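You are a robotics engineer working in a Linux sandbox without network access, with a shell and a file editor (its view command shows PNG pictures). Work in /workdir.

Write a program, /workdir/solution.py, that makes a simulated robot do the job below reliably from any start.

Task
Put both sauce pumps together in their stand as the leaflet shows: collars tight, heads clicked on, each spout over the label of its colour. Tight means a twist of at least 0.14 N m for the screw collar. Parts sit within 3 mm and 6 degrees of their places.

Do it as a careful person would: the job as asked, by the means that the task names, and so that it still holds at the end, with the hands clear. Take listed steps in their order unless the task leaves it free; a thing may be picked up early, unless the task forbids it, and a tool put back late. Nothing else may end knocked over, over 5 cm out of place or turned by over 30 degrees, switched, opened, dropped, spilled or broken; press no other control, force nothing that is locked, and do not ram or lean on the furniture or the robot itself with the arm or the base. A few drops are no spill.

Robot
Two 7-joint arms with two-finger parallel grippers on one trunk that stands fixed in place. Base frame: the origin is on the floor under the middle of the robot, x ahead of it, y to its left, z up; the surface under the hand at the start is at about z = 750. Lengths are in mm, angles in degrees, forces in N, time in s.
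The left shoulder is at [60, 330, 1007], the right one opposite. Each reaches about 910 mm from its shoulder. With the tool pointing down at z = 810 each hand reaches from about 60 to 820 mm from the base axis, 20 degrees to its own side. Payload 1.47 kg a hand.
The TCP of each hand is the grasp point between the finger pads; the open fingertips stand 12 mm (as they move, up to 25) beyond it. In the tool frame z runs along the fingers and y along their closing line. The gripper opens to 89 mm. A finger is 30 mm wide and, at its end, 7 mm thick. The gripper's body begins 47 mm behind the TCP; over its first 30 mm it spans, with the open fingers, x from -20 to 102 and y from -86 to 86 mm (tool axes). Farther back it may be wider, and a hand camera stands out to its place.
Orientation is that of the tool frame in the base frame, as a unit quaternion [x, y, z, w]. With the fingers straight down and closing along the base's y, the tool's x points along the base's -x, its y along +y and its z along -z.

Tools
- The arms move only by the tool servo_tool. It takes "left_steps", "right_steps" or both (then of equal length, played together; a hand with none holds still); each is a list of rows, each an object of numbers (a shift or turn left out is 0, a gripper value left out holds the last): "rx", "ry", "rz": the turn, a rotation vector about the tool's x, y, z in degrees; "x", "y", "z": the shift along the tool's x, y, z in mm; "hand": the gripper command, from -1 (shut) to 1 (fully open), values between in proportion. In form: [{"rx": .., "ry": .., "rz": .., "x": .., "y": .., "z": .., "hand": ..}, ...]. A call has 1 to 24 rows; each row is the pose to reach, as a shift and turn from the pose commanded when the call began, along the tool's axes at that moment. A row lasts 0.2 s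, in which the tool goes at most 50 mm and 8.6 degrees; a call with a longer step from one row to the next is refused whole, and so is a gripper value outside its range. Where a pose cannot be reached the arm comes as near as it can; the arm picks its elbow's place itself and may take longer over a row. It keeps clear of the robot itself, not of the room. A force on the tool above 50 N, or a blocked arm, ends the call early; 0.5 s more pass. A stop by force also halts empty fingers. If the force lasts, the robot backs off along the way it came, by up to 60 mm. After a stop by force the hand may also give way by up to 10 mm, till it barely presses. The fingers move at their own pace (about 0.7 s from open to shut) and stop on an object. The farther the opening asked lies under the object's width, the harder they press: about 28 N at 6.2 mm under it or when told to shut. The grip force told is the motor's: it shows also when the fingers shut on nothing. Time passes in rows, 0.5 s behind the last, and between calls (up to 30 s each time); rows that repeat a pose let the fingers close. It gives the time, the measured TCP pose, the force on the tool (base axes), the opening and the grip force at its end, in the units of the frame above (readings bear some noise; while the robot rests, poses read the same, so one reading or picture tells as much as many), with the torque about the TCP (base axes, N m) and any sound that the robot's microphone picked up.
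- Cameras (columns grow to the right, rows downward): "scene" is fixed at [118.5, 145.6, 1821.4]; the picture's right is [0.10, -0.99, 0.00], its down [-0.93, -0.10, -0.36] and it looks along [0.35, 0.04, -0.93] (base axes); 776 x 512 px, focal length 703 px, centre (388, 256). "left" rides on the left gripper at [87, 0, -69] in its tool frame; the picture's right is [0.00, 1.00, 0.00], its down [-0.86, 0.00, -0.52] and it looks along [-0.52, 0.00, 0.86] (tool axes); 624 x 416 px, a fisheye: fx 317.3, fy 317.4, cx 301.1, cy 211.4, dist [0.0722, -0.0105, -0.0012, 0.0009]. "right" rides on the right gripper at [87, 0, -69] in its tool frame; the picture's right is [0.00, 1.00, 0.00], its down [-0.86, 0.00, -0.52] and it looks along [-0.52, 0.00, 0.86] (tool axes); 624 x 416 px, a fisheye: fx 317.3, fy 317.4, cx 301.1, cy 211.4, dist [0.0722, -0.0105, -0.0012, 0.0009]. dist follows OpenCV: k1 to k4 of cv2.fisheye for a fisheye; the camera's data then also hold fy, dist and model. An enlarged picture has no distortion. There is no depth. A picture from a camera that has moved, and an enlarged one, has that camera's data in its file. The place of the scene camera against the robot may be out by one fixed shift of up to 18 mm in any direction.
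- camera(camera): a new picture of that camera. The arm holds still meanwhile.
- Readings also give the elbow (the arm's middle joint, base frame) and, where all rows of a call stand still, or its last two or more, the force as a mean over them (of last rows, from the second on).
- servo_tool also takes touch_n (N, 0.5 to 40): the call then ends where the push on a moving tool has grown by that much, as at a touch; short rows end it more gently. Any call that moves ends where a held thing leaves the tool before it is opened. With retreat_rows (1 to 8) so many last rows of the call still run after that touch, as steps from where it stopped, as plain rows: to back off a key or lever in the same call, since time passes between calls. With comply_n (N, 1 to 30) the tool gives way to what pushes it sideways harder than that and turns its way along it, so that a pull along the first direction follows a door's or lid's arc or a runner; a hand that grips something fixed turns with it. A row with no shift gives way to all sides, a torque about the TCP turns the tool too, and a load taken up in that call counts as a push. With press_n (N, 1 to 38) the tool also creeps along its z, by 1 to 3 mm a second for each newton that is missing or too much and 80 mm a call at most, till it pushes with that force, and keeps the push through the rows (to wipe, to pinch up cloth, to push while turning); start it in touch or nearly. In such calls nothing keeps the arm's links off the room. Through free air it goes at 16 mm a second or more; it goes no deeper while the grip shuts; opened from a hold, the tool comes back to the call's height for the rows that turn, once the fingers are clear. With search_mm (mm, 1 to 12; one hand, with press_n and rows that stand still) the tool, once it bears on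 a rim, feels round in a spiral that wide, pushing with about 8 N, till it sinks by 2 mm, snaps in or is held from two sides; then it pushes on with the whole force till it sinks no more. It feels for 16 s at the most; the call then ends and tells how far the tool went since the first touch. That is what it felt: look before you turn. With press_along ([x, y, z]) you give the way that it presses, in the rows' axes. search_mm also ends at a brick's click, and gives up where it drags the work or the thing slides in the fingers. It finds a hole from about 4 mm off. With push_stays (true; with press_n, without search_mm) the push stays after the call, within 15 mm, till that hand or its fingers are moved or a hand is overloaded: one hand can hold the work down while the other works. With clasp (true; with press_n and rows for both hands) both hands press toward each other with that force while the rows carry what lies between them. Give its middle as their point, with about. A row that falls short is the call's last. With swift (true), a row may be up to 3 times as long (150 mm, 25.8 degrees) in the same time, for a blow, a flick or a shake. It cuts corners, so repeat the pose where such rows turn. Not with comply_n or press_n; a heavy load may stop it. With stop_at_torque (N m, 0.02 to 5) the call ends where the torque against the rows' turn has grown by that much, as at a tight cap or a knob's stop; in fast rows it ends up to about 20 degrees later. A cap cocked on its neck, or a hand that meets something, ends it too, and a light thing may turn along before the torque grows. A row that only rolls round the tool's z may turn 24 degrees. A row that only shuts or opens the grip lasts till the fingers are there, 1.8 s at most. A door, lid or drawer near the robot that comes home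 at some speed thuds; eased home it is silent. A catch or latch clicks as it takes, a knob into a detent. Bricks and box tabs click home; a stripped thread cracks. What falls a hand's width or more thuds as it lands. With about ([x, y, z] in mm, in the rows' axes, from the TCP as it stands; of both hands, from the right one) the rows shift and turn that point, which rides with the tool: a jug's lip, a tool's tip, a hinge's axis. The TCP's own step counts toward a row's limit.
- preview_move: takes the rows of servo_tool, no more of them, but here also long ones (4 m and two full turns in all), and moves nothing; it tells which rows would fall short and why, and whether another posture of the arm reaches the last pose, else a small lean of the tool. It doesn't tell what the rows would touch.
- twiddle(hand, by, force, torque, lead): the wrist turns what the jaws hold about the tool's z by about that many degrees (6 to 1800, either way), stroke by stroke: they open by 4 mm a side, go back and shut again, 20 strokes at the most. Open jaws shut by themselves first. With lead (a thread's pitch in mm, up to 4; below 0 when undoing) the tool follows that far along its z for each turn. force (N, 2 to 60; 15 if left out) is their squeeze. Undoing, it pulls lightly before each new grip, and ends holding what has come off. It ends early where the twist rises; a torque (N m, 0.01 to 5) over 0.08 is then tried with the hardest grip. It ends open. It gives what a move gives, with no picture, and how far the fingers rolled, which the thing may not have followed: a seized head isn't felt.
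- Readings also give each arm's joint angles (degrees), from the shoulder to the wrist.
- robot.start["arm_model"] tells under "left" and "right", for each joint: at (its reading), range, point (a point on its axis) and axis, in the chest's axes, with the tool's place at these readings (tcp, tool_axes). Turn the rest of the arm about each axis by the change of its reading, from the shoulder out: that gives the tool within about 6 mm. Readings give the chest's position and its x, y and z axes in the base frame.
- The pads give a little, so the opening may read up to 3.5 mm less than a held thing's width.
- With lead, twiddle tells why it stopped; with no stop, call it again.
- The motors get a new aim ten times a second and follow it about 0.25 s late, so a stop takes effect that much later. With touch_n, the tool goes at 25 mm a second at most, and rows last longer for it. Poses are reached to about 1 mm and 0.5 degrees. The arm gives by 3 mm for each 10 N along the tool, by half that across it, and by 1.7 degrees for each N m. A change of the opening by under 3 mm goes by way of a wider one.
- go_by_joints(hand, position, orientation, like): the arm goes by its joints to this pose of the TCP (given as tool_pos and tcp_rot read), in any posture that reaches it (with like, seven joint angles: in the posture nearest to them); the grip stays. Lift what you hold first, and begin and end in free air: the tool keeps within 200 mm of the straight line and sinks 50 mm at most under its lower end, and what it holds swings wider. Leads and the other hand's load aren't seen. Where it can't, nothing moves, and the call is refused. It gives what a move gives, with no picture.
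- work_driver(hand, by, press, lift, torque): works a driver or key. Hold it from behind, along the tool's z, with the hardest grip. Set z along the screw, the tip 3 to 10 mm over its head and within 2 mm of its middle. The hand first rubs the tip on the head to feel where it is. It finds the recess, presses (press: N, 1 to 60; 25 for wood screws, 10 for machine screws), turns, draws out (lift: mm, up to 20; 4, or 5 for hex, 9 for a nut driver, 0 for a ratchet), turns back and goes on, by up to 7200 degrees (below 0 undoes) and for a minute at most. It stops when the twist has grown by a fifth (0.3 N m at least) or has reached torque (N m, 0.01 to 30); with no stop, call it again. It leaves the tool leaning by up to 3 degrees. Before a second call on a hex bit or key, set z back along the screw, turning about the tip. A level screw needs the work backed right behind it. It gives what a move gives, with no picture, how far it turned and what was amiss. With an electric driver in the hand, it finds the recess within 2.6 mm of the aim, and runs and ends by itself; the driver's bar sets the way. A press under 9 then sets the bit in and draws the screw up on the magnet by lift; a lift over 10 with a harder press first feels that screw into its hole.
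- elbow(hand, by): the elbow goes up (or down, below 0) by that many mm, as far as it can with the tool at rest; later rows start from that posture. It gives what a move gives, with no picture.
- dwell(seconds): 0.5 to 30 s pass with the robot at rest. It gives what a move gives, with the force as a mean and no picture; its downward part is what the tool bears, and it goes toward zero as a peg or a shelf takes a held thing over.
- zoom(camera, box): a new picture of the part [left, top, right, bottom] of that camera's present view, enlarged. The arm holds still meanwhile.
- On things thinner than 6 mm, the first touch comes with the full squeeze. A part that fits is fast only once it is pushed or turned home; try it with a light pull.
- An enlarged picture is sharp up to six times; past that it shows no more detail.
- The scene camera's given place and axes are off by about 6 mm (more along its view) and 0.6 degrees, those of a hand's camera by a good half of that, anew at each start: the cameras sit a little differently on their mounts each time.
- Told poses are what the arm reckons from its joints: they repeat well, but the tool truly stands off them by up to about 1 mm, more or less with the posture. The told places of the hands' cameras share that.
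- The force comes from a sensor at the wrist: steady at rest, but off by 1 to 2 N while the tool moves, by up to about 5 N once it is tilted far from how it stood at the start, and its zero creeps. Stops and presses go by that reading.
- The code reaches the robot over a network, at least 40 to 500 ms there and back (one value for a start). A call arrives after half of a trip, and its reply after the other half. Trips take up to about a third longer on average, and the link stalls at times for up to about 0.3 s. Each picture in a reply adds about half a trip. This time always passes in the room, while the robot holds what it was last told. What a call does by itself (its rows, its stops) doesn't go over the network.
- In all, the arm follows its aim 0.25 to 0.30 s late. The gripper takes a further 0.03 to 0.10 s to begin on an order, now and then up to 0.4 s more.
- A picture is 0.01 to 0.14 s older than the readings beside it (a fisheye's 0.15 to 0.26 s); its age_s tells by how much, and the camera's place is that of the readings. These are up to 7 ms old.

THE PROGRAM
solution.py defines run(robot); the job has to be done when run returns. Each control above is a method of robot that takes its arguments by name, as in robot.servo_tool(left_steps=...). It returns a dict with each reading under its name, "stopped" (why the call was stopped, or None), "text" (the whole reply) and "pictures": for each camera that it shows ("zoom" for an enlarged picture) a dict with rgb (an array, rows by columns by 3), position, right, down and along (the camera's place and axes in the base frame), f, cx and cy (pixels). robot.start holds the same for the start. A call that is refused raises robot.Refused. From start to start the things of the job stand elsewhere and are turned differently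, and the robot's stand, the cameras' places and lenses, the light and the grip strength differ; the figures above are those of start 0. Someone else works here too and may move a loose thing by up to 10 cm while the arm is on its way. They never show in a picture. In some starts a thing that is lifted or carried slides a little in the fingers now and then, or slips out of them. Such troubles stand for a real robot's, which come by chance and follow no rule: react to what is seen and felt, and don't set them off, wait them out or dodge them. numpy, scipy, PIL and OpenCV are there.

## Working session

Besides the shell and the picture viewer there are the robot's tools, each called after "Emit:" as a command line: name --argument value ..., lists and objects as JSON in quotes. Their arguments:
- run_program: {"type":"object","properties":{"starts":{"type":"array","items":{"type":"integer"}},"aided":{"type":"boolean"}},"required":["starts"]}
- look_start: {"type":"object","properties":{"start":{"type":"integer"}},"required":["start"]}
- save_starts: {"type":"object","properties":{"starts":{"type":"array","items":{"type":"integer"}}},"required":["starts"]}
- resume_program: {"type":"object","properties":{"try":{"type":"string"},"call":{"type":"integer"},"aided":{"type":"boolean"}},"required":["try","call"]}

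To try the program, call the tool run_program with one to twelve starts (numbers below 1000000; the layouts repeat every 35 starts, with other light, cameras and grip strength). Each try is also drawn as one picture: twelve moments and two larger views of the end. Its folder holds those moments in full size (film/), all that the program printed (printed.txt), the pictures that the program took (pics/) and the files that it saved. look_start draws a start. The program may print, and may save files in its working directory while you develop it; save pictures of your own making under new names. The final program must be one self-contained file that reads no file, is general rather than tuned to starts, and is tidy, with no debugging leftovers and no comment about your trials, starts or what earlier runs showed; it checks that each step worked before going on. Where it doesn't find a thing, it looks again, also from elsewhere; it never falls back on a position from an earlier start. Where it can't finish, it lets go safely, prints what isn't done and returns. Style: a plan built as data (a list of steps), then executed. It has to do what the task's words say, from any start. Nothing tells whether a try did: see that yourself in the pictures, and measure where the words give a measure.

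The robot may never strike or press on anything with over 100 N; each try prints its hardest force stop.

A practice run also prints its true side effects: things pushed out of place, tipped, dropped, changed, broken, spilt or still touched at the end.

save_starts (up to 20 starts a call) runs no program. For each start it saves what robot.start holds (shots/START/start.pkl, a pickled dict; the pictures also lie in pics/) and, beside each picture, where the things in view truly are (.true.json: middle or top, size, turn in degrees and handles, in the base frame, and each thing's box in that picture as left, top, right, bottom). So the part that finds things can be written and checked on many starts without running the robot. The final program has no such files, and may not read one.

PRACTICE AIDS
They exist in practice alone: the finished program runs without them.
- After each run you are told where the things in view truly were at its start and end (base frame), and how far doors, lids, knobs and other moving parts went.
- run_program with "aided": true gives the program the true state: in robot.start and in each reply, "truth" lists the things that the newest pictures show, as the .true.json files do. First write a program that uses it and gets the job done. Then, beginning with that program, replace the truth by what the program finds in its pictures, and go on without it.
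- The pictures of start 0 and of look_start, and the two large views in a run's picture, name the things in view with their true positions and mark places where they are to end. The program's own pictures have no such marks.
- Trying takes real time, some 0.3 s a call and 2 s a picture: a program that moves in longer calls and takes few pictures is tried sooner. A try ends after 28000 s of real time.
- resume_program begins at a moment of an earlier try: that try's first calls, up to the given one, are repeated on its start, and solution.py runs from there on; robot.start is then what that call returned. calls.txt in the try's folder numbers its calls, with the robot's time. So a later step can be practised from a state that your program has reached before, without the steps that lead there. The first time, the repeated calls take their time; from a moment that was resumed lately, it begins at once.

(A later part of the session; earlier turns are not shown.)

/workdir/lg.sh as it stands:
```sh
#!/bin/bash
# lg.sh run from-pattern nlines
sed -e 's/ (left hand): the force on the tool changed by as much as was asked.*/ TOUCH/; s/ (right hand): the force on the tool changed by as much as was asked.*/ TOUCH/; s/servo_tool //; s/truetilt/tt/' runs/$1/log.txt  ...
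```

View /workdir/v/a.png

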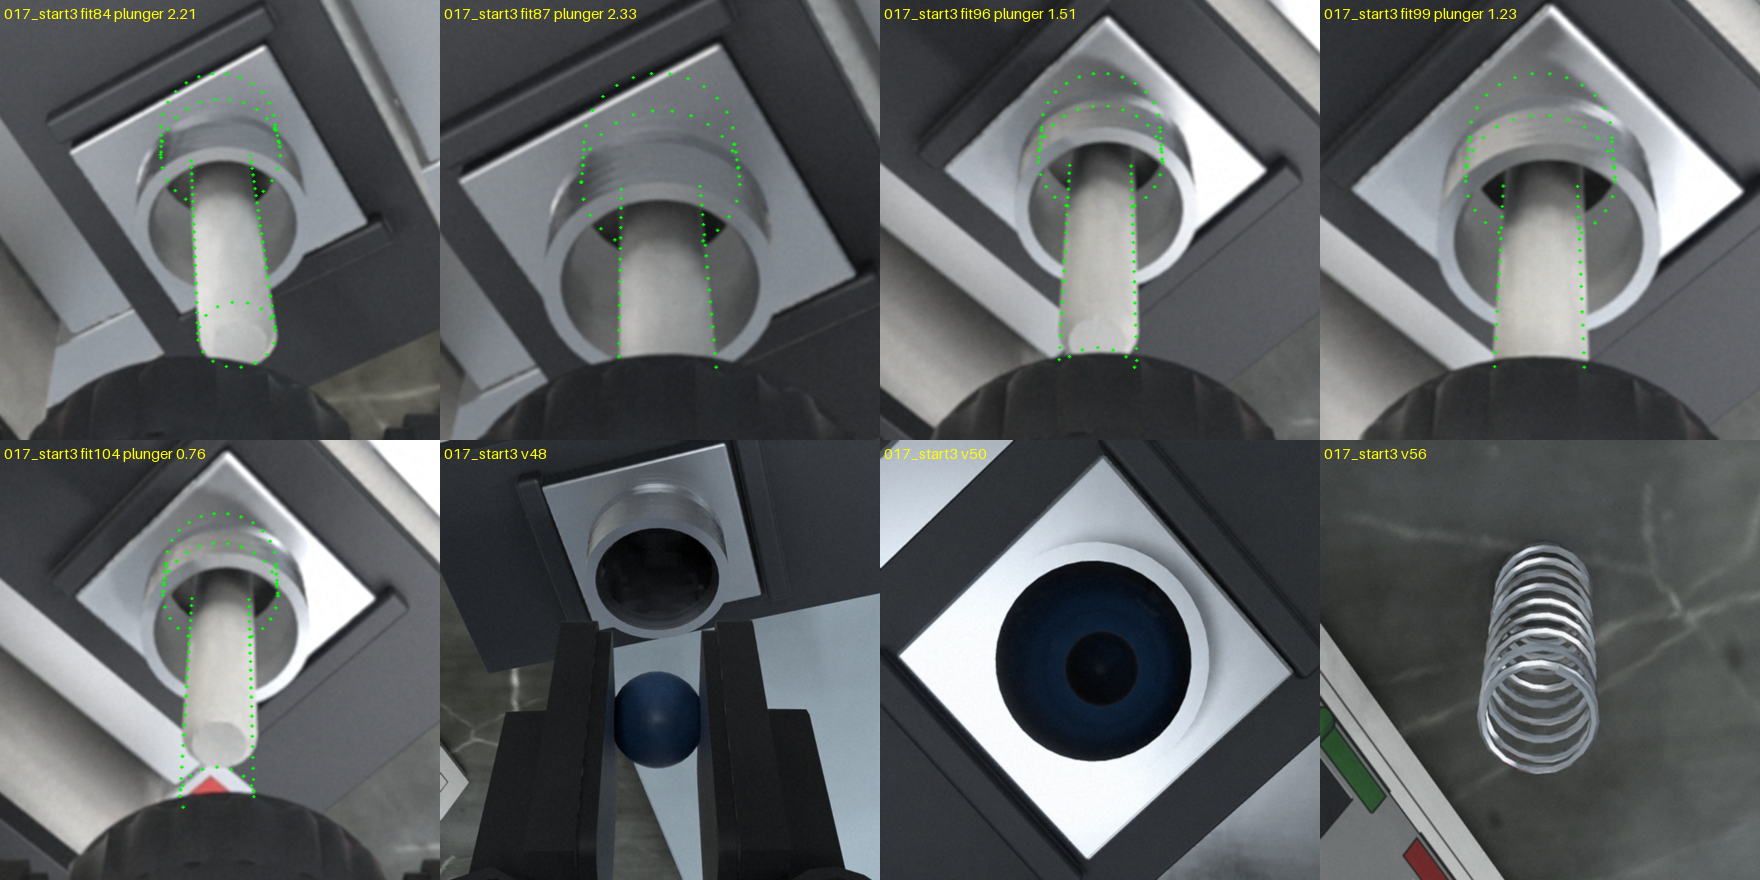

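```bash
cd /workdir && ./lg.sh 017_start5 "== find" 4; ./lg.sh 017_start5 "barrel of the green" 16; ./lg.sh 017_start5 "head of the red" 45
```

```text
 0 #0 == find the stand and the parts
 54 #34 scene0 10 views: rh:2.9 gh:2.7(t4) col:2.3 bar:2.3 lid:2.2(t8) col:2.2 jar:2.2 lid:2.1(t8) bar:2.0 spr:1.9 bal:1.9 jar:1.7(t93) spr:1.1(t34) missing {'ball': 1, 'plunger': 2}
 117 #59 scene1 18 views: rh:2.9 jar:2.8 gh:2.7(t4) spr:2.5 bal:2.4 bal:2.3 bar:2.3 col:2.2 lid:2.2(t8) lid:2.1(t8) col:2.1 bar:2.0 plu:2.0 spr:1.8 plu:1.5 jar:1.4(t4) missing {}
 117 #59 == fit the jar of the red pump
 117 #59 pick jar [591.3 465.6 802.4] t4 cost 1.2 left tilt 4 yaw 8 tip [ 0. -0. 67.] w52.0
 347 #191 == fit the barrel of the green pump
 347 #191 pick barrel [ 587.9 -183.4 812. ] t0 cost 0.5 right tilt 0 yaw 69 tip [-0. -0. 94.5] w26.8
 356 #196 fit35 v43 barrel b=2.35 d=[-0.2 -0.1 -0.2] r=[0.1 0.1 0.3] tilt 0.2 err [-1.3 0.5 0.8] tt 0
 362 #199 fit36 v44 barrel b=2.52 d=[ 0. -0.2 -0.5] r=[ 0. -0. 0.1] tilt 0.2 err [-1.3 0.3 0.3] tt 0
 368 #203 gap 25.9 sq 28.0
 368 #203 insert barrel green [488.6 63.1 765.4]
 377 #208 fit37 v45 held barrel b=2.81 d=[-0.6 0.6 0.3] r=[-0.3 0.5 0.3] tilt 0.4 err [-0.7 0.9 0.5] tt 0
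 377 #208 fit38 v45 lid b=3.56 d=[ 0.3 -0.4 0. ] r=[-0. 0. -0.] tilt 0.2 err [-1.2 0.4 -0.3] tt 0
 381 #211 fit39 v46 held barrel b=2.73 d=[-0.1 -0.1 -0.3] r=[-0.1 -0. -0. ] tilt 0.0 err [-0.5 0.5 0.1] tt 0
 381 #211 fit40 v46 lid b=3.50 d=[ 0.1 -0. -0. ] r=[-0. 0. 0.] tilt 0.2 err [-1.1 0.3 -0.3] tt 0
 389 #214 . [489.7 61. 886.1] F [-0.3 0.2 0.2] gap 25.9 ["stopped in row 2 TOUCH
 389 #214 let_go foot [489. 62.9 766.5]
 392 #218 fit41 v47 barrel b=2.97 d=[-0.4 -0. -0.2] r=[-0. 0.4 -0.2] tilt 0.6 err [-1.3 0.5 0.3] tt 0
 392 #218 == fit the ball of the red pump
 392 #218 pick ball [717.7 36.5 757.9] t0 cost 4.9 left tilt 15 yaw 15 tip [6.3 1.7 5.7] w14
 412 #225 fit42 v48 ball b=3.05 d=[ 0.6 0.4 -0.1] r=[0. 0. 0.] tilt 0.0 err [-0.7 0.9 0.8] tt 0
 417 #228 fit43 v49 ball b=2.98 d=[ 0.1 -0. -0.1] r=[0. 0. 0.] tilt 0.0 err [-0.6 0.9 0.6] tt 0
 998 #477 == fit the head of the red pump
 998 #477 pick red head [ 511.5 -200.9 771.5] t1 cost 1.7 left tilt 15 yaw -177 tip [-1.1 1.1 14.2] w32.7
 1008 #483 fit104 v94 red head b=3.16 d=[ 0.3 -0. 0.9] r=[-0.5 -0.2 -0.5] tilt 0.7 err [-1.3 1.1 2.3] tt 0
 1013 #486 fit105 v95 red head b=2.96 d=[-0.1 -0. -0.1] r=[-0.4 -0. -0.4] tilt 0.5 err [-1.3 1.1 2.3] tt 0
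 1020 #490 gap 32.9 sq 28.0
 1020 #490 insert head red [510.6 145.6 893.3]
 1033 #495 fit106 v96 held red head b=1.86 d=[-0.6 0.8 -0.6] r=[0.1 0.2 0.3] tilt 0.6 err [-2.2 -3.6 1. ] tt 0
 1033 #495 fit107 v96 plunger b=2.51 d=[-0.1 2.7 -0. ] r=[-3.5 0.1 -0.1] tilt 1.9 err [-0.5 0.7 -0.1] tt 1
 1036 #498 fit108 v97 held red head b=1.70 d=[-0.1 0.3 0.1] r=[-0.1 -0. -0.1] tilt 0.4 err [-2.3 -3.6 1.1] tt 1
 1036 #498 fit109 v97 plunger b=2.52 d=[-0. 0.1 -0. ] r=[-0.1 -0.1 -0. ] tilt 2.1 err [-0.5 0.8 -0.1] tt 1
 1039 #500 . [509.5 153.4 939.5] F [-0.1 -0.2 0.8] gap 32.9 ["stopped in row 7 TOUCH
 1043 #501 . [510.3 153.2 933.1] F [-0.3 -0.1 3.7] gap 32.9 ['heard: snap', "stopped in row 15 TOUCH
 1044 #502 let_go foot [511. 150.8 895.7]
 1048 #506 fit110 v98 red head b=2.25 d=[-0.3 0.7 0.1] r=[-0.3 -0.2 -0.5] tilt 0.3 err [-2.4 -2.3 1.3] tt 0
 1048 #506 == fit the head of the green pump
 1048 #506 pick green head [ 461.5 -296.7 766.4] t4 cost 0.1 right tilt 4 yaw -110 tip [ 0. 0. 10.] w32.7
 1063 #513 fit111 v99 green head b=2.86 d=[ 1. -0.9 0.7] r=[ 0.7 -0.1 0. ] tilt 4.3 
 1068 #516 fit112 v100 green head b=2.83 d=[-0. -0.3 0.6] r=[ 0.6 -0.2 -0.1] tilt 5.0 
 1076 #520 gap 32.9 sq 28.1
 1076 #520 insert head green [490.6 63.1 893.2]
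 1083 #525 fit113 v101 held green head b=2.60 d=[0.6 0.5 0.3] r=[ 0.1 -0.7 -0.2] tilt 0.8 
 1083 #525 fit114 v101 plunger b=2.69 d=[-0.9 -0.9 0. ] r=[ 1. -1. -0.] tilt 0.3 err [-0. 0.8 -0.3] tt 0
 1086 #528 fit115 v102 held green head b=2.66 d=[0. 0.1 0.1] r=[0.1 0.2 0. ] tilt 0.1 
 1086 #528 fit116 v102 plunger b=2.74 d=[-0.1 -0. 0. ] r=[-0. -0.1 -0. ] tilt 0.2 err [-0.1 0.8 -0.3] tt 0
 1090 #530 . [488.2 61.4 935.6] F [ 0.2 0.2 -0.7] gap 32.9 ["stopped in row 8 TOUCH
 1092 #532 . [490.1 61.1 935.3] F [-0.1 0.2 0.2] gap 32.9 ["stopped in row 6 TOUCH
 1095 #534 . [488. 61.8 935.3] F [0.3 0.3 0.3] gap 32.9 ["stopped in row 6 TOUCH
 1098 #536 . [488.1 60.4 935.4] F [0.1 0.5 0.5] gap 32.9 ["stopped in row 5 TOUCH
 1100 #538 . [488.6 62.7 935.4] F [0. 0.4 0.4] gap 32.9 ["stopped in row 6 TOUCH
 1103 #540 . [491.3 61.1 935.5] F [-0.4 0.1 0.5] gap 32.9 ["stopped in row 6 TOUCH
 1106 #542 . [486.4 61.6 935.3] F [0.6 0.1 0.4] gap 32.9 ["stopped in row 6 TOUCH
 1106 #542 !! While trying to fit the head of the green pump: the head did not go in.
 1106 #542 set_down [ 454.9 -318.3 753.2] tilt 5
 1116 #547 . [ 453. -321. 786.6] F [ 0.2 -0.1 0.5] gap 32.9 ["stopped in row 8 TOUCH
 1116 #547 let_go foot [ 454.2 -318.7 753.4]
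 1119 #549 pick green head [ 462.8 -296.8 762.5] t0 cost 0.1 right tilt 0 yaw -110 tip [ 0. 0. 10.] w32.7
 1124 #555 fit117 v103 green head b=2.70 d=[-1.1 -0.2 4.4] r=[ 3.6 -1. 0.1] tilt 3.8 
 1129 #558 fit118 v104 green head b=2.59 d=[ 0.1 -0.3 0.4] r=[ 0.9 -0.6 -0.1] tilt 4.8 
 1136 #562 gap 32.9 sq 27.3
 1136 #562 insert head green [488.9 61.7 893.2]
 1144 #567 fit119 v105 held green head b=2.40 d=[ 0.6 0.5 -0.1] r=[-0.1 -0.2 -0.5] tilt 0.3 
 1144 #567 fit120 v105 plunger b=2.22 d=[-1.2 0.5 0. ] r=[-0.4 -1.4 -0. ] tilt 1.4 err [-1.3 0.3 -5.3] tt 1
 1147 #570 fit121 v106 held green head b=2.62 d=[-0.3 -0. 0.3] r=[-0.1 -0. 0.3] tilt 0.1 
 1147 #570 fit122 v106 plunger b=2.43 d=[-0.1 0.1 0. ] r=[ 0. -0.2 0. ] tilt 1.6 err [-1.4 0.4 -5.3] tt 1
 1151 #572 . [486. 62.1 939.6] F [0.2 0.4 1.1] gap 32.9 ["stopped in row 5 TOUCH
 1154 #574 . [487.9 62.2 939.7] F [-0.4 0. 0.4] gap 32.9 ["stopped in row 5 TOUCH
```

```bash
cd /workdir && grep -n "scene\|!!\|==\|look_round" runs/017_start4/log.txt | cut -c1-260 | tr -s ' '; ./lg.sh 017_start4 "head of the red" 30
```

```text
1: 0 #0 == find the stand and the parts
2: 67 #34 scene0 10 views: jar:2.6 jar:2.6 lid:2.3 rh:2.0 col:1.9(t4) col:1.8 bal:1.8 bal:1.8 gh:1.8 bar:1.7 plu:1.5 plu:1.4 spr:1.1 missing {'lid': 1, 'barrel': 1, 'spring': 1}
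3: 142 #56 scene1 17 views: jar:2.6 jar:2.6 gh:2.4 bal:2.2 rh:2.0 bal:1.9 col:1.9(t4) bar:1.7 col:1.7 lid:1.7(t5) bar:1.6 plu:1.6 plu:1.4 lid:1.3(t10) missing {'spring': 2}
4: 240 #93 scene2 29 views: jar:2.6 gh:2.4 jar:2.3 bal:2.2 lid:2.1(t8) rh:1.9 bal:1.9 col:1.7(t6) bar:1.7 col:1.7 bar:1.6 plu:1.6 plu:1.4 lid:1.4(t10) missing {'spring': 2}
5: 240 #93 == fit the jar of the red pump
23: 328 #123 == fit the jar of the green pump
39: 378 #149 == fit the lid of the red pump
55: 427 #175 == fit the lid of the green pump
71: 476 #202 == fit the barrel of the red pump
88: 526 #229 == fit the barrel of the green pump
105: 580 #255 == fit the ball of the red pump
121: 634 #283 == fit the ball of the green pump
138: 688 #311 == fit the spring of the red pump
139: 748 #341 scene3 9 views: gh:2.5 col:2.0(t4) rh:1.9 col:1.8 plu:1.5 plu:1.3 spr:1.2 spr:1.0(t13) missing {}
140: 795 #360 scene4 15 views: gh:2.2 rh:1.9 col:1.6(t5) col:1.6 plu:1.5 plu:1.2 missing {'spring': 2}
141: 866 #391 scene5 25 views: gh:2.2 rh:1.9 col:1.6(t5) col:1.6 plu:1.5 plu:1.2 missing {'spring': 2}
142: 866 #391 !! While trying to fit the spring of the red pump: no spring was found that can be taken.
143: 961 #425 scene6 10 views: gh:2.4 rh:2.0 col:1.8(t6) col:1.8 plu:1.4 plu:1.2 spr:1.1 spr:1.3(t17) missing {}
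144: 1018 #447 scene7 17 views: gh:2.4 rh:1.9 col:1.7(t6) col:1.5 plu:1.5 plu:1.4 spr:1.1 missing {'spring': 1}
145: 1084 #472 scene8 25 views: gh:2.4 rh:1.9 col:1.8(t5) col:1.5 plu:1.5 plu:1.4 spr:1.0 missing {'spring': 1}
161: 1176 #501 == fit the spring of the green pump
162: 1244 #534 scene9 10 views: gh:2.3 rh:2.0 col:1.9(t4) col:1.7 plu:1.6 plu:1.3 missing {'spring': 1}
163: 1288 #550 scene10 15 views: gh:2.4 rh:2.0 col:1.9(t4) col:1.7 plu:1.6 plu:1.3 missing {'spring': 1}
164: 1355 #579 scene11 24 views: gh:2.4 rh:1.9 col:1.8(t6) col:1.6 plu:1.6 plu:1.3 missing {'spring': 1}
165: 1355 #579 !! While trying to fit the spring of the green pump: no spring was found that can be taken.
166: 1445 #613 scene12 10 views: gh:2.3 rh:1.9 col:1.8(t6) col:1.8 plu:1.5 plu:1.3 spr:1.0 missing {}
167: 1492 #632 scene13 16 views: gh:2.5 rh:2.0 col:1.7(t5) col:1.6 plu:1.5 plu:1.5 spr:1.1 missing {}
183: 1579 #663 == fit the plunger of the red pump
199: 1634 #690 == fit the plunger of the green pump
215: 1694 #718 == fit the collar of the red pump
233: 1763 #747 == tighten the collar of the red pump
241: 1880 #764 == fit the collar of the green pump
259: 1934 #791 == tighten the collar of the green pump
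267: 2050 #807 == fit the head of the red pump
295: 2155 #858 !! While trying to fit the head of the red pump: the plunger is not where it was thought to be.
300: 2168 #865 look_round [540.5 187.6 774. ]
301: 2211 #891 scene14 5 views: gh:1.0 rh:1.2(t5) missing {}
311: 2242 #908 !! While trying to fit the head of the red pump: the plunger is not where it was thought to be.
316: 2256 #915 look_round [540.9 187.3 774. ]
317: 2299 #941 scene15 5 views: gh:1.0 missing {'red head': 1}
318: 2360 #974 scene16 10 views: gh:2.2 missing {'red head': 1}
319: 2392 #987 scene17 14 views: gh:2.2 missing {'red head': 1}
320: 2430 #1003 scene18 19 views: gh:2.4 missing {'red head': 1}
321: 2430 #1003 !! While trying to fit the head of the red pump: no red head was found that can be taken.
322: 2504 #1037 scene19 10 views: gh:2.3 missing {'red head': 1}
323: 2545 #1053 scene20 15 views: gh:2.2 missing {'red head': 1}
324: 2582 #1069 scene21 20 views: gh:2.2 missing {'red head': 1}
325: 2582 #1069 !! While trying to fit the head of the red pump: no red head was found that can be taken.
326: 2662 #1104 scene22 10 views: gh:2.4 missing {'red head': 1}
327: 2704 #1120 scene23 15 views: gh:2.3 missing {'red head': 1}
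328: 2742 #1136 scene24 20 views: gh:2.3 missing {'red head': 1}
329: 2742 #1136 !! While trying to fit the head of the red pump: no red head was found that can be taken.
330: 2817 #1170 scene25 10 views: gh:2.3 missing {'red head': 1}
331: 2856 #1186 scene26 15 views: gh:2.2 missing {'red head': 1}
332: 2892 #1202 scene27 20 views: gh:2.2 missing {'red head': 1}
333: 2892 #1202 !! While trying to fit the head of the red pump: no red head was found that can be taken.
334: 2911 #1206 !! Not done: fit the head of the red pump; fit the head of the green pump
 2050 #807 == fit the head of the red pump
 2050 #807 pick red head [ 433.9 -348. 763. ] t2 cost 0.8 right tilt 2 yaw -24 tip [-0. -0. 10.] w32.7
 2064 #813 fit104 v195 red head b=3.42 d=[ 1.2 -0.5 2.1] r=[ 0.7 -0.3 -0.2] tilt 1.0 err [ 2. -0.5 3.1] tt 0
 2070 #816 fit105 v196 red head b=3.23 d=[-0.1 -0. -0.5] r=[ 0.2 -0.2 -0.2] tilt 0.7 err [ 1.9 -0.5 2.5] tt 0
 2080 #820 gap 32.8 sq 27.8
 2080 #820 insert head red [538.6 141.8 893.5]
 2090 #825 fit106 v197 held red head b=1.66 d=[ 2. -2.5 -0.6] r=[ 0.8 -0.8 -2.2] tilt 0.9 err [2.9 5. 1. ] tt 2
 2090 #825 fit107 v197 plunger b=1.95 d=[-1.1 0.4 0. ] r=[-0.7 -1. 0. ] tilt 1.7 err [ 1.2 -1.4 -1. ] tt 2
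 2095 #828 fit108 v198 held red head b=2.00 d=[-0.1 0.4 0.4] r=[-0.2 -0.5 0.5] tilt 0.7 err [2.2 5.5 2.4] tt 1
 2095 #828 fit109 v198 plunger b=1.38 d=[-0.1 0. -0. ] r=[-0.2 0.1 -0. ] tilt 1.9 err [ 1. -1.3 -1. ] tt 2
 2100 #830 . [535.5 144.5 938. ] F [-0.1 0.1 -0.9] gap 32.8 ["stopped in row 8 TOUCH
 2104 #832 . [536.1 143.9 937.3] F [-0.2 0. -0.1] gap 32.8 ["stopped in row 7 TOUCH
 2107 #834 . [535.5 145. 937. ] F [-0.1 -0.1 -0.9] gap 32.8 ["stopped in row 7 TOUCH
 2112 #835 . [535.3 145.3 931.3] F [-0.1 -0.1 0.9] gap 32.8 ['heard: snap', "stopped in row 17 TOUCH
 2113 #836 let_go foot [536.8 143.7 896.7]
 2118 #840 fit110 v199 red head b=2.07 d=[2. 2. 1.6] r=[0.2 0.2 7.2] tilt 0.5 err [3.5 8.3 3.9] tt 1
 2118 #840 pick red head [561.5 143.3 910.9] t1 cost 0.2 left tilt 1 yaw -134 tip [-0. 0. 10.] w32.7
 2133 #846 fit111 v200 red head b=2.21 d=[-1.7 -1.8 0.4] r=[ 0. 0.5 -2.1] tilt 0.7 err [1.8 6.5 4.3] tt 1
 2139 #849 fit112 v201 red head b=1.84 d=[ 0. 0.2 -1. ] r=[ 0.1 -0.2 0.1] tilt 0.7 err [1.9 6.7 3.3] tt 1
 2149 #853 gap 32.8 sq 26.9
 2149 #853 insert head red [536.9 142.8 893.5]
 2155 #858 fit113 v202 held red head b=0.97 d=[-0.8 -1. -3.9] r=[ 0.2 7.3 -3.5] tilt 7.5 err [1.8 4.4 3.8] tt 12
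 2155 #858 fit114 v202 plunger b=-0.00 d=[-0.1 0.8 -0. ] r=[-0.9 -0. -0. ] tilt 2.8 err [ 2.9 -3.5 -75. ] tt 2
 2155 #858 !! While trying to fit the head of the red pump: the plunger is not where it was thought to be.
 2155 #858 set_down [536.9 142.1 897.9] tilt 1
 2164 #863 . [534.4 141. 939.5] F [ 0.2 -0.6 0.5] gap 32.8 ["stopped in row 6 TOUCH
 2164 #863 let_go foot [536.9 142.2 902.1]
 2168 #865 look_round [540.5 187.6 774. ]
 2211 #891 scene14 5 views: gh:1.0 rh:1.2(t5) missing {}
 2211 #891 pick red head [560.3 142.4 911. ] t5 cost 0.7 left tilt 5 yaw -19 tip [ 0. 0. 10.] w32.7
 2222 #896 fit115 v208 red head b=2.06 d=[ 0.3 -0.9 1.7] r=[ 0.7 0.9 -2.7] tilt 5.8 err [1.6 3.5 2.7] tt 5
```

```bash
cd /workdir && wc -l src/*.py && ls
```

```text
   98 src/a_geom.py
   75 src/b_kin.py
  207 src/c_shapes.py
  235 src/d_hand.py
  147 src/e_fit.py
   67 src/f_calib.py
  108 src/g_volume.py
  185 src/h_find.py
  184 src/i_scene.py
  235 src/j_plan.py
  340 src/k_skills.py
   62 src/l_main.py
 1943 total
build.py
dev.py
devlib.py
exp
lg.sh
mont.py
ortho0.py
pics
runs
shots
showfit.py
showrec.py
solution.py
src
start0
t_cal.py
t_cloud.py
t_det.py
t_det0.py
t_dist.py
t_fit1.py
t_m2.py
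t_mat.py
t_meas.py
t_plan.py
t_reach.py
t_scene.py
t_spring.py
t_vol.py
truth.py
v
```

```bash
cd /workdir && cat src/a_geom.py src/b_kin.py src/c_shapes.py
```

```text
import copy
import functools
import itertools
import math
from dataclasses import dataclass, field

import cv2
import numpy as np
from scipy import ndimage, optimize, spatial
from scipy.sparse import csgraph
from scipy.spatial.transform import Rotation

# ---------------------------------------------------------------- geometry
# Lengths are in mm and angles in degrees.  A pose is a 4 x 4 matrix.

X, Y, Z = np.eye(3)


def unit(v):
    v = np.asarray(v, float)
    return v / np.maximum(np.linalg.norm(v, axis=-1, keepdims=True), 1e-12)


def pose(turn=None, place=(0, 0, 0)):
    out = np.eye(4)
    if turn is not None:
        out[:3, :3] = turn
    out[:3, 3] = place
    return out


def shift(x=0.0, y=0.0, z=0.0):
    return pose(None, (x, y, z))


def spin(axis, degrees):
    return pose(Rotation.from_rotvec(unit(axis) * degrees, degrees=True).as_matrix())


def nudge(six):
    """The pose made of a shift and a rotation vector."""
    return pose(Rotation.from_rotvec(six[3:], degrees=True).as_matrix(), six[:3])


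def inverse(frame):
    turn = frame[:3, :3].T
    return pose(turn, -turn @ frame[:3, 3])


def carry(frame, points):
    return np.asarray(points, float) @ frame[:3, :3].T + frame[:3, 3]


def moved(frame, by):
    """The pose shifted along the base's axes."""
    return shift(*by) @ frame


def turn_of(frame):
    return Rotation.from_matrix(frame[:3, :3]).as_rotvec(degrees=True)


def angle(a, b):
    return math.degrees(math.acos(np.clip(unit(a) @ unit(b), -1, 1)))


def yaw_of(frame):
    return math.degrees(math.atan2(frame[1, 0], frame[0, 0]))


def heading(degrees):
    return np.array([math.cos(math.radians(degrees)), math.sin(math.radians(degrees)), 0.0])


def wrap(degrees, period=360.0):
    return (degrees + period / 2) % period - period / 2


def bend(source, target):
    """The least rotation that takes one direction to another."""
    axis = np.cross(unit(source), unit(target))
    if np.linalg.norm(axis) < 1e-9:
        axis = np.cross(source, X if abs(unit(source)[0]) < 0.9 else Y)
    return spin(axis, angle(source, target))


def upright(x, y, z, yaw=0.0):
    return shift(x, y, z) @ spin(Z, yaw)


def aligned(frame, axis=Z):
    """The pose, tipped about its origin till its z lies along the axis."""
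    return pose((bend(frame[:3, 2], axis) @ frame)[:3, :3], frame[:3, 3])


def tool_pose(place, yaw, pitch=0.0):
    """Fingers down, the camera's side toward `yaw`, the fingers swung toward that side by `pitch`."""
    return upright(*place, yaw) @ spin(X, 180) @ spin(Y, pitch)


# ---------------------------------------------------------------- arm kinematics

class Chain:
    """One arm's joints, for many postures at once."""

    def __init__(self, model, chest):
        self.at = np.array(model["at"], float)
        self.low, self.high = np.array(model["range"], float).T
        self.points = carry(chest, model["point"])
        self.axes = unit(np.array(model["axis"], float) @ chest[:3, :3].T)
        turn = Rotation.from_matrix(np.array(model["tool_axes"], float).T).as_matrix()
        self.tool = chest @ pose(turn, model["tcp"])
        self.shoulder = self.points[0]
        self.cross = np.array([np.cross(np.eye(3), a) for a in self.axes])

    def forward(self, joints):
        """The tool's poses, and each joint's place and axis."""
        turns = np.radians(np.atleast_2d(joints) - self.at)
        count = len(turns)
        turn, place = np.tile(np.eye(3), (count, 1, 1)), np.zeros((count, 3))
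        points, axes = np.empty((count, 7, 3)), np.empty((count, 7, 3))
        for j, cross in enumerate(self.cross):
            points[:, j], axes[:, j] = turn @ self.points[j] + place, turn @ self.axes[j]
            sin, cos = np.sin(turns[:, j, None, None]), np.cos(turns[:, j, None, None])
            turn = turn @ (np.eye(3) + sin * cross + (1 - cos) * (cross @ cross))
            place = points[:, j] - turn @ self.points[j]
        frames = np.tile(np.eye(4), (count, 1, 1))
        frames[:, :3, :3], frames[:, :3, 3] = turn, place
        return frames @ self.tool, points, axes

    def plain_postures(self, targets):
        """Elbow up, the arm in the upright plane through the target, the wrist rolled to suit."""
        joints = np.tile([0.0, 15, 0, 100, 0, 80, 0], (len(targets), 1))
        ahead = self.forward(joints[0])[0][0, :3, 3] - self.shoulder
        wrist = targets[:, :3, 3] - 200 * targets[:, :3, 2] - self.shoulder
        swing = np.degrees(np.arctan2(wrist[:, 1], wrist[:, 0]) - math.atan2(ahead[1], ahead[0]))
        joints[:, 0] = wrap(swing) * np.sign(self.axes[0, 2])
        tools, _, axes = self.forward(joints)
        rest = tools[:, :3, :3].transpose(0, 2, 1) @ targets[:, :3, :3]
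        roll = np.degrees(np.arctan2(rest[:, 1, 0] - rest[:, 0, 1], rest[:, 0, 0] + rest[:, 1, 1]))
        joints[:, 6] = roll * np.sign(np.sum(axes[:, 6] * tools[:, :3, 2], axis=1))
        return joints

    def solve(self, targets, seeds=None, rounds=30):
        """Joint angles for the poses, and whether each is reached with room to spare."""
        targets = np.asarray(targets).reshape(-1, 4, 4)
        joints = self.plain_postures(targets) if seeds is None else np.array(seeds, float).reshape(-1, 7)
        low, high = self.low + JOINT_MARGIN, self.high - JOINT_MARGIN
        low[3] = ELBOW_LEAST
        for k in range(rounds + 1):
            joints = np.clip(joints, low, high)
            tools, points, axes = self.forward(joints)
            miss = targets[:, :3, :3] @ tools[:, :3, :3].transpose(0, 2, 1)
            error = np.hstack([(targets[:, :3, 3] - tools[:, :3, 3]) / 300, Rotation.from_matrix(miss).as_rotvec()])
            if k == rounds:
                break
            jacobian = np.concatenate([np.cross(axes, tools[:, None, :3, 3] - points) / 300, axes], axis=2)
            freedom = np.clip(np.minimum(joints - low, high - joints) / 6, 0.02, 1)
            pull = np.zeros_like(joints)
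            if k < rounds - 6:
                pull[:, 2] = -0.3 * np.radians(joints[:, 2])
                pull[:, 6] = -np.radians(joints[:, 6] - np.clip(joints[:, 6], low[6] + 10, high[6] - 10))
            weighted = jacobian * freedom[:, :, None]
            normal = jacobian.transpose(0, 2, 1) @ weighted + 2e-4 * np.eye(6)
            wanted = error - np.einsum("nji,nj->ni", jacobian, pull)
            step = pull + (weighted @ np.linalg.solve(normal, wanted[:, :, None]))[:, :, 0]
            joints = joints + np.degrees(step / np.maximum(1, np.abs(step).max(axis=1, keepdims=True) / 0.35))
        reached = np.abs(error).max(axis=1) < 2e-3
        return joints, reached


JOINT_MARGIN = 12.0
ELBOW_LEAST = 34.0


# ---------------------------------------------------------------- shapes

class Shape:
    """A thing as convex solids, with the edges that a picture shows and spots that show its colour.

    An edge sample is a place, a direction and a radius: 0 for a sharp edge, else the outline of a tube.
    """

    SIDES = 12

    def __init__(self, step=3.0):
        self.step = step
        self.solids, self.edges = np.zeros((0, self.SIDES + 2, 4)), np.zeros((0, 7))
        self.skin, self.spots = np.zeros((0, 3)), {}

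    def between(self, a, b, step=None):
        a, b = np.asarray(a, float), np.asarray(b, float)
        count = max(1, round(np.linalg.norm(b - a) / (step or self.step)))
        return a + (b - a) * ((np.arange(count) + 0.5) / count)[:, None]

    def curve(self, places, ways, radius=0.0):
        ways = np.broadcast_to(unit(ways), places.shape)
        for side in {radius, -radius}:
            self.edges = np.vstack([self.edges, np.column_stack([places, ways, np.full(len(places), side)])])
        return self

    def line(self, a, b, radius=0.0):
        return self.curve(self.between(a, b), np.subtract(b, a), radius)

    def outline(self, xs, ys, z, corner=0.0):
        for x, y in zip(xs, ys):
            self.line((x, ys[0] + corner, z), (x, ys[1] - corner, z))
            self.line((xs[0] + corner, y, z), (xs[1] - corner, y, z))
        return self

    def ring(self, radius, z):
        spokes = circle(max(16, round(2 * math.pi * radius / self.step)))
        return self.curve(radius * spokes + z * Z, np.cross(Z, spokes))

    def solid(self, normals, points):
        planes = np.column_stack([normals, -np.sum(normals * points, axis=1)])
        self.solids = np.vstack([self.solids, np.resize(planes, (1, self.SIDES + 2, 4))])

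    def block(self, xs, ys, zs, edges=True):
        low, high = np.array([xs, ys, zs], float).T
        self.solid(np.vstack([-np.eye(3), np.eye(3)]), np.repeat([low, high], 3, axis=0))
        grid = np.stack(np.meshgrid(*(np.linspace(a, b, math.ceil((b - a) / 5) + 1) for a, b in zip(low, high))), -1)
        self.skin = np.vstack([self.skin, grid[((grid == low) | (grid == high)).any(axis=-1)]])
        if edges:
            self.outline(xs, ys, zs[0]).outline(xs, ys, zs[1])
            for x, y in itertools.product(xs, ys):
                self.line((x, y, zs[0]), (x, y, zs[1]))
        return self

    def rod(self, radius, a, b, edges=True):
        way = unit(np.subtract(b, a))
        spokes = carry(bend(Z, way), circle(self.SIDES))
        flats = a + spokes * radius * math.cos(math.pi / self.SIDES)
        self.solid(np.vstack([spokes, -way, way]), np.vstack([flats, a, b]))
        axis = np.vstack([a, self.between(a, b, 5), b])
        self.skin = np.vstack([self.skin, a, b, (axis[:, None] + radius * spokes).reshape(-1, 3)])
        return self.line(a, b, radius) if edges else self

    def post(self, radius, low, high, edges=True):
        return self.rod(radius, low * Z, high * Z, edges)

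    def paint(self, colour, *places):
        self.spots[colour] = np.vstack(places)
        return self

    def middle(self):
        return (self.skin.min(axis=0) + self.skin.max(axis=0)) / 2

    def radius(self):
        return np.linalg.norm(self.skin - self.middle, axis=1).max()

    def corners(self):
        return self.skin[spatial.ConvexHull(self.skin).vertices]

    def solids_at(self, frame):
        return self.solids @ inverse(frame)


def circle(count):
    turns = np.arange(count) * 2 * math.pi / count
    return np.column_stack([np.cos(turns), np.sin(turns), np.zeros(count)])


def sleeve(radius, *heights):
    return np.vstack([radius * circle(10) + z * Z for z in heights])


def lattice(xs, ys, zs):
    return np.array(list(itertools.product(xs, ys, zs)), float)


def hidden(points, eye, solids):
    """Which points a solid hides from the eye."""
    planes = solids.reshape(-1, 4).astype(np.float32)
    near = points.astype(np.float32) @ planes[:, :3].T + planes[:, 3] + 0.25
    far = planes[:, :3] @ eye.astype(np.float32) + planes[:, 3] + 0.25
    with np.errstate(divide="ignore", invalid="ignore"):
        crossing = near / (near - far)
    enters = np.where(near > 0, np.where(far < 0, crossing, 2), 0).reshape(len(points), *solids.shape[:2])
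    leaves = np.where((near <= 0) & (far > 0), crossing, 1).reshape(enters.shape)
    return (enters.max(axis=2) < leaves.min(axis=2)).any(axis=1)


# Each part's frame has its origin in the middle of its foot, and z up as it sits in the pump.

def stand_shape():
    shape = Shape(6).block((-95, 95), (-62, -47), (0, 48), False).block((-95, 95), (47, 62), (0, 48), False)
    for xs in ((-95, -73), (-19, 19), (73, 95)):
        shape.block(xs, (-47, 47), (0, 48), False)
    shape.outline((-95, 95), (-62, 62), 48).outline((-95, 95), (-62, 62), 0)
    for xs in ((-73, -19), (19, 73)):
        shape.outline(xs, (-47, 47), 48)
    for colour, xs in (("red", (-82, -10)), ("green", (10, 82))):
        shape.outline(xs, (-60, -50), 48).paint(colour, lattice(np.linspace(*xs, 9)[1:-1], [-55], [48]))
    return shape


def jar_shape():
    shape = Shape(5).block((-24, 24), (-44, 44), (0, 3), False)
    for side in (-1, 1):
        shape.block(sorted((23.5 * side, 26 * side)), (-43, 43), (0, 88), False)
        shape.block((-23, 23), sorted((43.5 * side, 46 * side)), (0, 88), False)
    for x, y in itertools.product((-22, 22), (-42, 42)):
        shape.line((x, y, 0), (x, y, 88), 4)
    shape.outline((-26, 26), (-46, 46), 0, 4).outline((-26, 26), (-46, 46), 88, 4)
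    shape.outline((-23.5, 23.5), (-43.5, 43.5), 88, 3)
    return shape.paint("white", lattice((-26, 26), (-30, 0, 30), (50, 78)), lattice((-12, 12), (-46, 46), (50, 78)),
                       lattice((-24.8, 24.8), (-30, -10, 10, 30), [88]), lattice((-12, 12), (-44.8, 44.8), [88]))


def lid_shape():
    shape = Shape(4).block((-27, 27), (-47, 47), (6, 14)).ring(14.3, 14).ring(14.3, 6)
    for side in (-1, 1):
        shape.block((-22.3, 22.3), sorted((18 * side, 42.4 * side)), (0, 6))
        shape.block((-20, 20), sorted((19 * side, 23.3 * side)), (14, 18.6))
    return shape.paint("black", lattice((-20, 0, 20), (-40, -30, 30, 40), (0, 14)),
                       lattice((-21, 21), (-10, 10), (6, 14)))


def barrel_shape():
    shape = Shape().post(13.4, 2.5, 88).post(11, 0, 2.5, False).block((-18, 18), (-18, 18), (88, 92))
    shape.post(13.4, 92, 106).ring(13.4, 106).ring(11.3, 106).ring(13.4, 2.5)
    return shape.paint("steel", sleeve(13.4, 15, 35, 55, 75), lattice((-15, 15), (-15, 15), [92]))


def ball_shape():
    shape = Shape().post(5, 2.5, 11.5, False).post(7, 6.5, 7.5, False).post(2, 0, 14, False)
    shape.curve(np.tile(7 * Z, (16, 1)), circle(32)[:16], 7)
    return shape.paint("blue", sleeve(6.2, 3.5, 10.5), sleeve(3.2, 0.7, 13.3))


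def spring_shape():
    shape = Shape().post(9.3, 0, 62, False)
    turns = np.arange(0, 9.5, 1 / 14)
    rise = np.interp(turns, (0, 0.75, 8.75, 9.5), (0.6, 1.8, 60.2, 61.4))
    coil = np.column_stack([8.7 * np.cos(2 * math.pi * turns), 8.7 * np.sin(2 * math.pi * turns), rise])
    shape.solids = shape.solids[:0]
    return shape.curve(coil, np.gradient(coil, axis=0), 0.63).paint("steel", coil[::3])


def plunger_shape():
    shape = Shape(2.5).post(10.15, 0, 12).post(5, 12, 68)
    shape.ring(10.15, 0).ring(10.15, 12).ring(5, 68)
    return shape.paint("white", sleeve(5, 25, 40, 55), sleeve(7.8, 12), sleeve(2, 68))


def collar_shape():
    shape = Shape(2.5).post(18.7, 0, 14).post(18.2, 14, 16, False).ring(18.7, 0).ring(18.2, 16).ring(5.5, 16)
    return shape.paint("black", sleeve(9, 16), sleeve(15, 0, 16), sleeve(18.7, 8))


def head_shape(colour):
    shape = Shape(2.5).post(14, 0, 18).post(16.25, 18, 22).ring(14, 0).ring(16.25, 18).ring(16.25, 22)
    shape.post(8, 22, 25, False).rod(4, (15, 0, 16), (49, 0, 16)).rod(4, (52, 0, 14), (59, 0, 5))
    return shape.paint(colour, sleeve(10, 0, 24), sleeve(14, 9), lattice((24, 34, 44), [0], (12, 20)),
                       lattice((24, 34, 44), (-4, 4), [16]))


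def finger_tip(gap):
    """How far the fingertips stand beyond the grasp point."""
    return math.sqrt(55 ** 2 - (gap / 2 - 8.9) ** 2) - 30.04


@functools.lru_cache(maxsize=None)
def gripper_shape(gap):
    """The gripper, its camera and the wrist, in the tool's frame."""
    half, tip = gap / 2, finger_tip(gap)
    shape = Shape()
    for side in (-1, 1):
        shape.block((-15, 15), sorted((side * half, side * (half + 7))), (tip - 40, tip), False)
        shape.block((-9, 9), sorted((side * half, side * (half + 13))), (tip - 40, tip - 9), False)
        knuckle, elbow = np.array([0, side * (half + 12), tip - 46]), (0, side * (47 + 0.75 * half), tip - 70)
        shape.rod(11, knuckle, elbow, False).rod(11, knuckle + 6 * Z, (0, side * 20, -70), False)
        shape.rod(10, elbow, (0, side * 35, -105), False)
    shape.block((-22, 30), (-52, 52), (-100, -47), False).block((-38, 38), (-52, 52), (-170, -100), False)
    shape.block((-57, -31), (-16, 16), (-118, -82), False).rod(12, (37, 0, -122), (85, 0, -92), False)
    return shape.block((74, 112), (-15, 15), (-100, -65), False).post(50, -340, -160, False)
```

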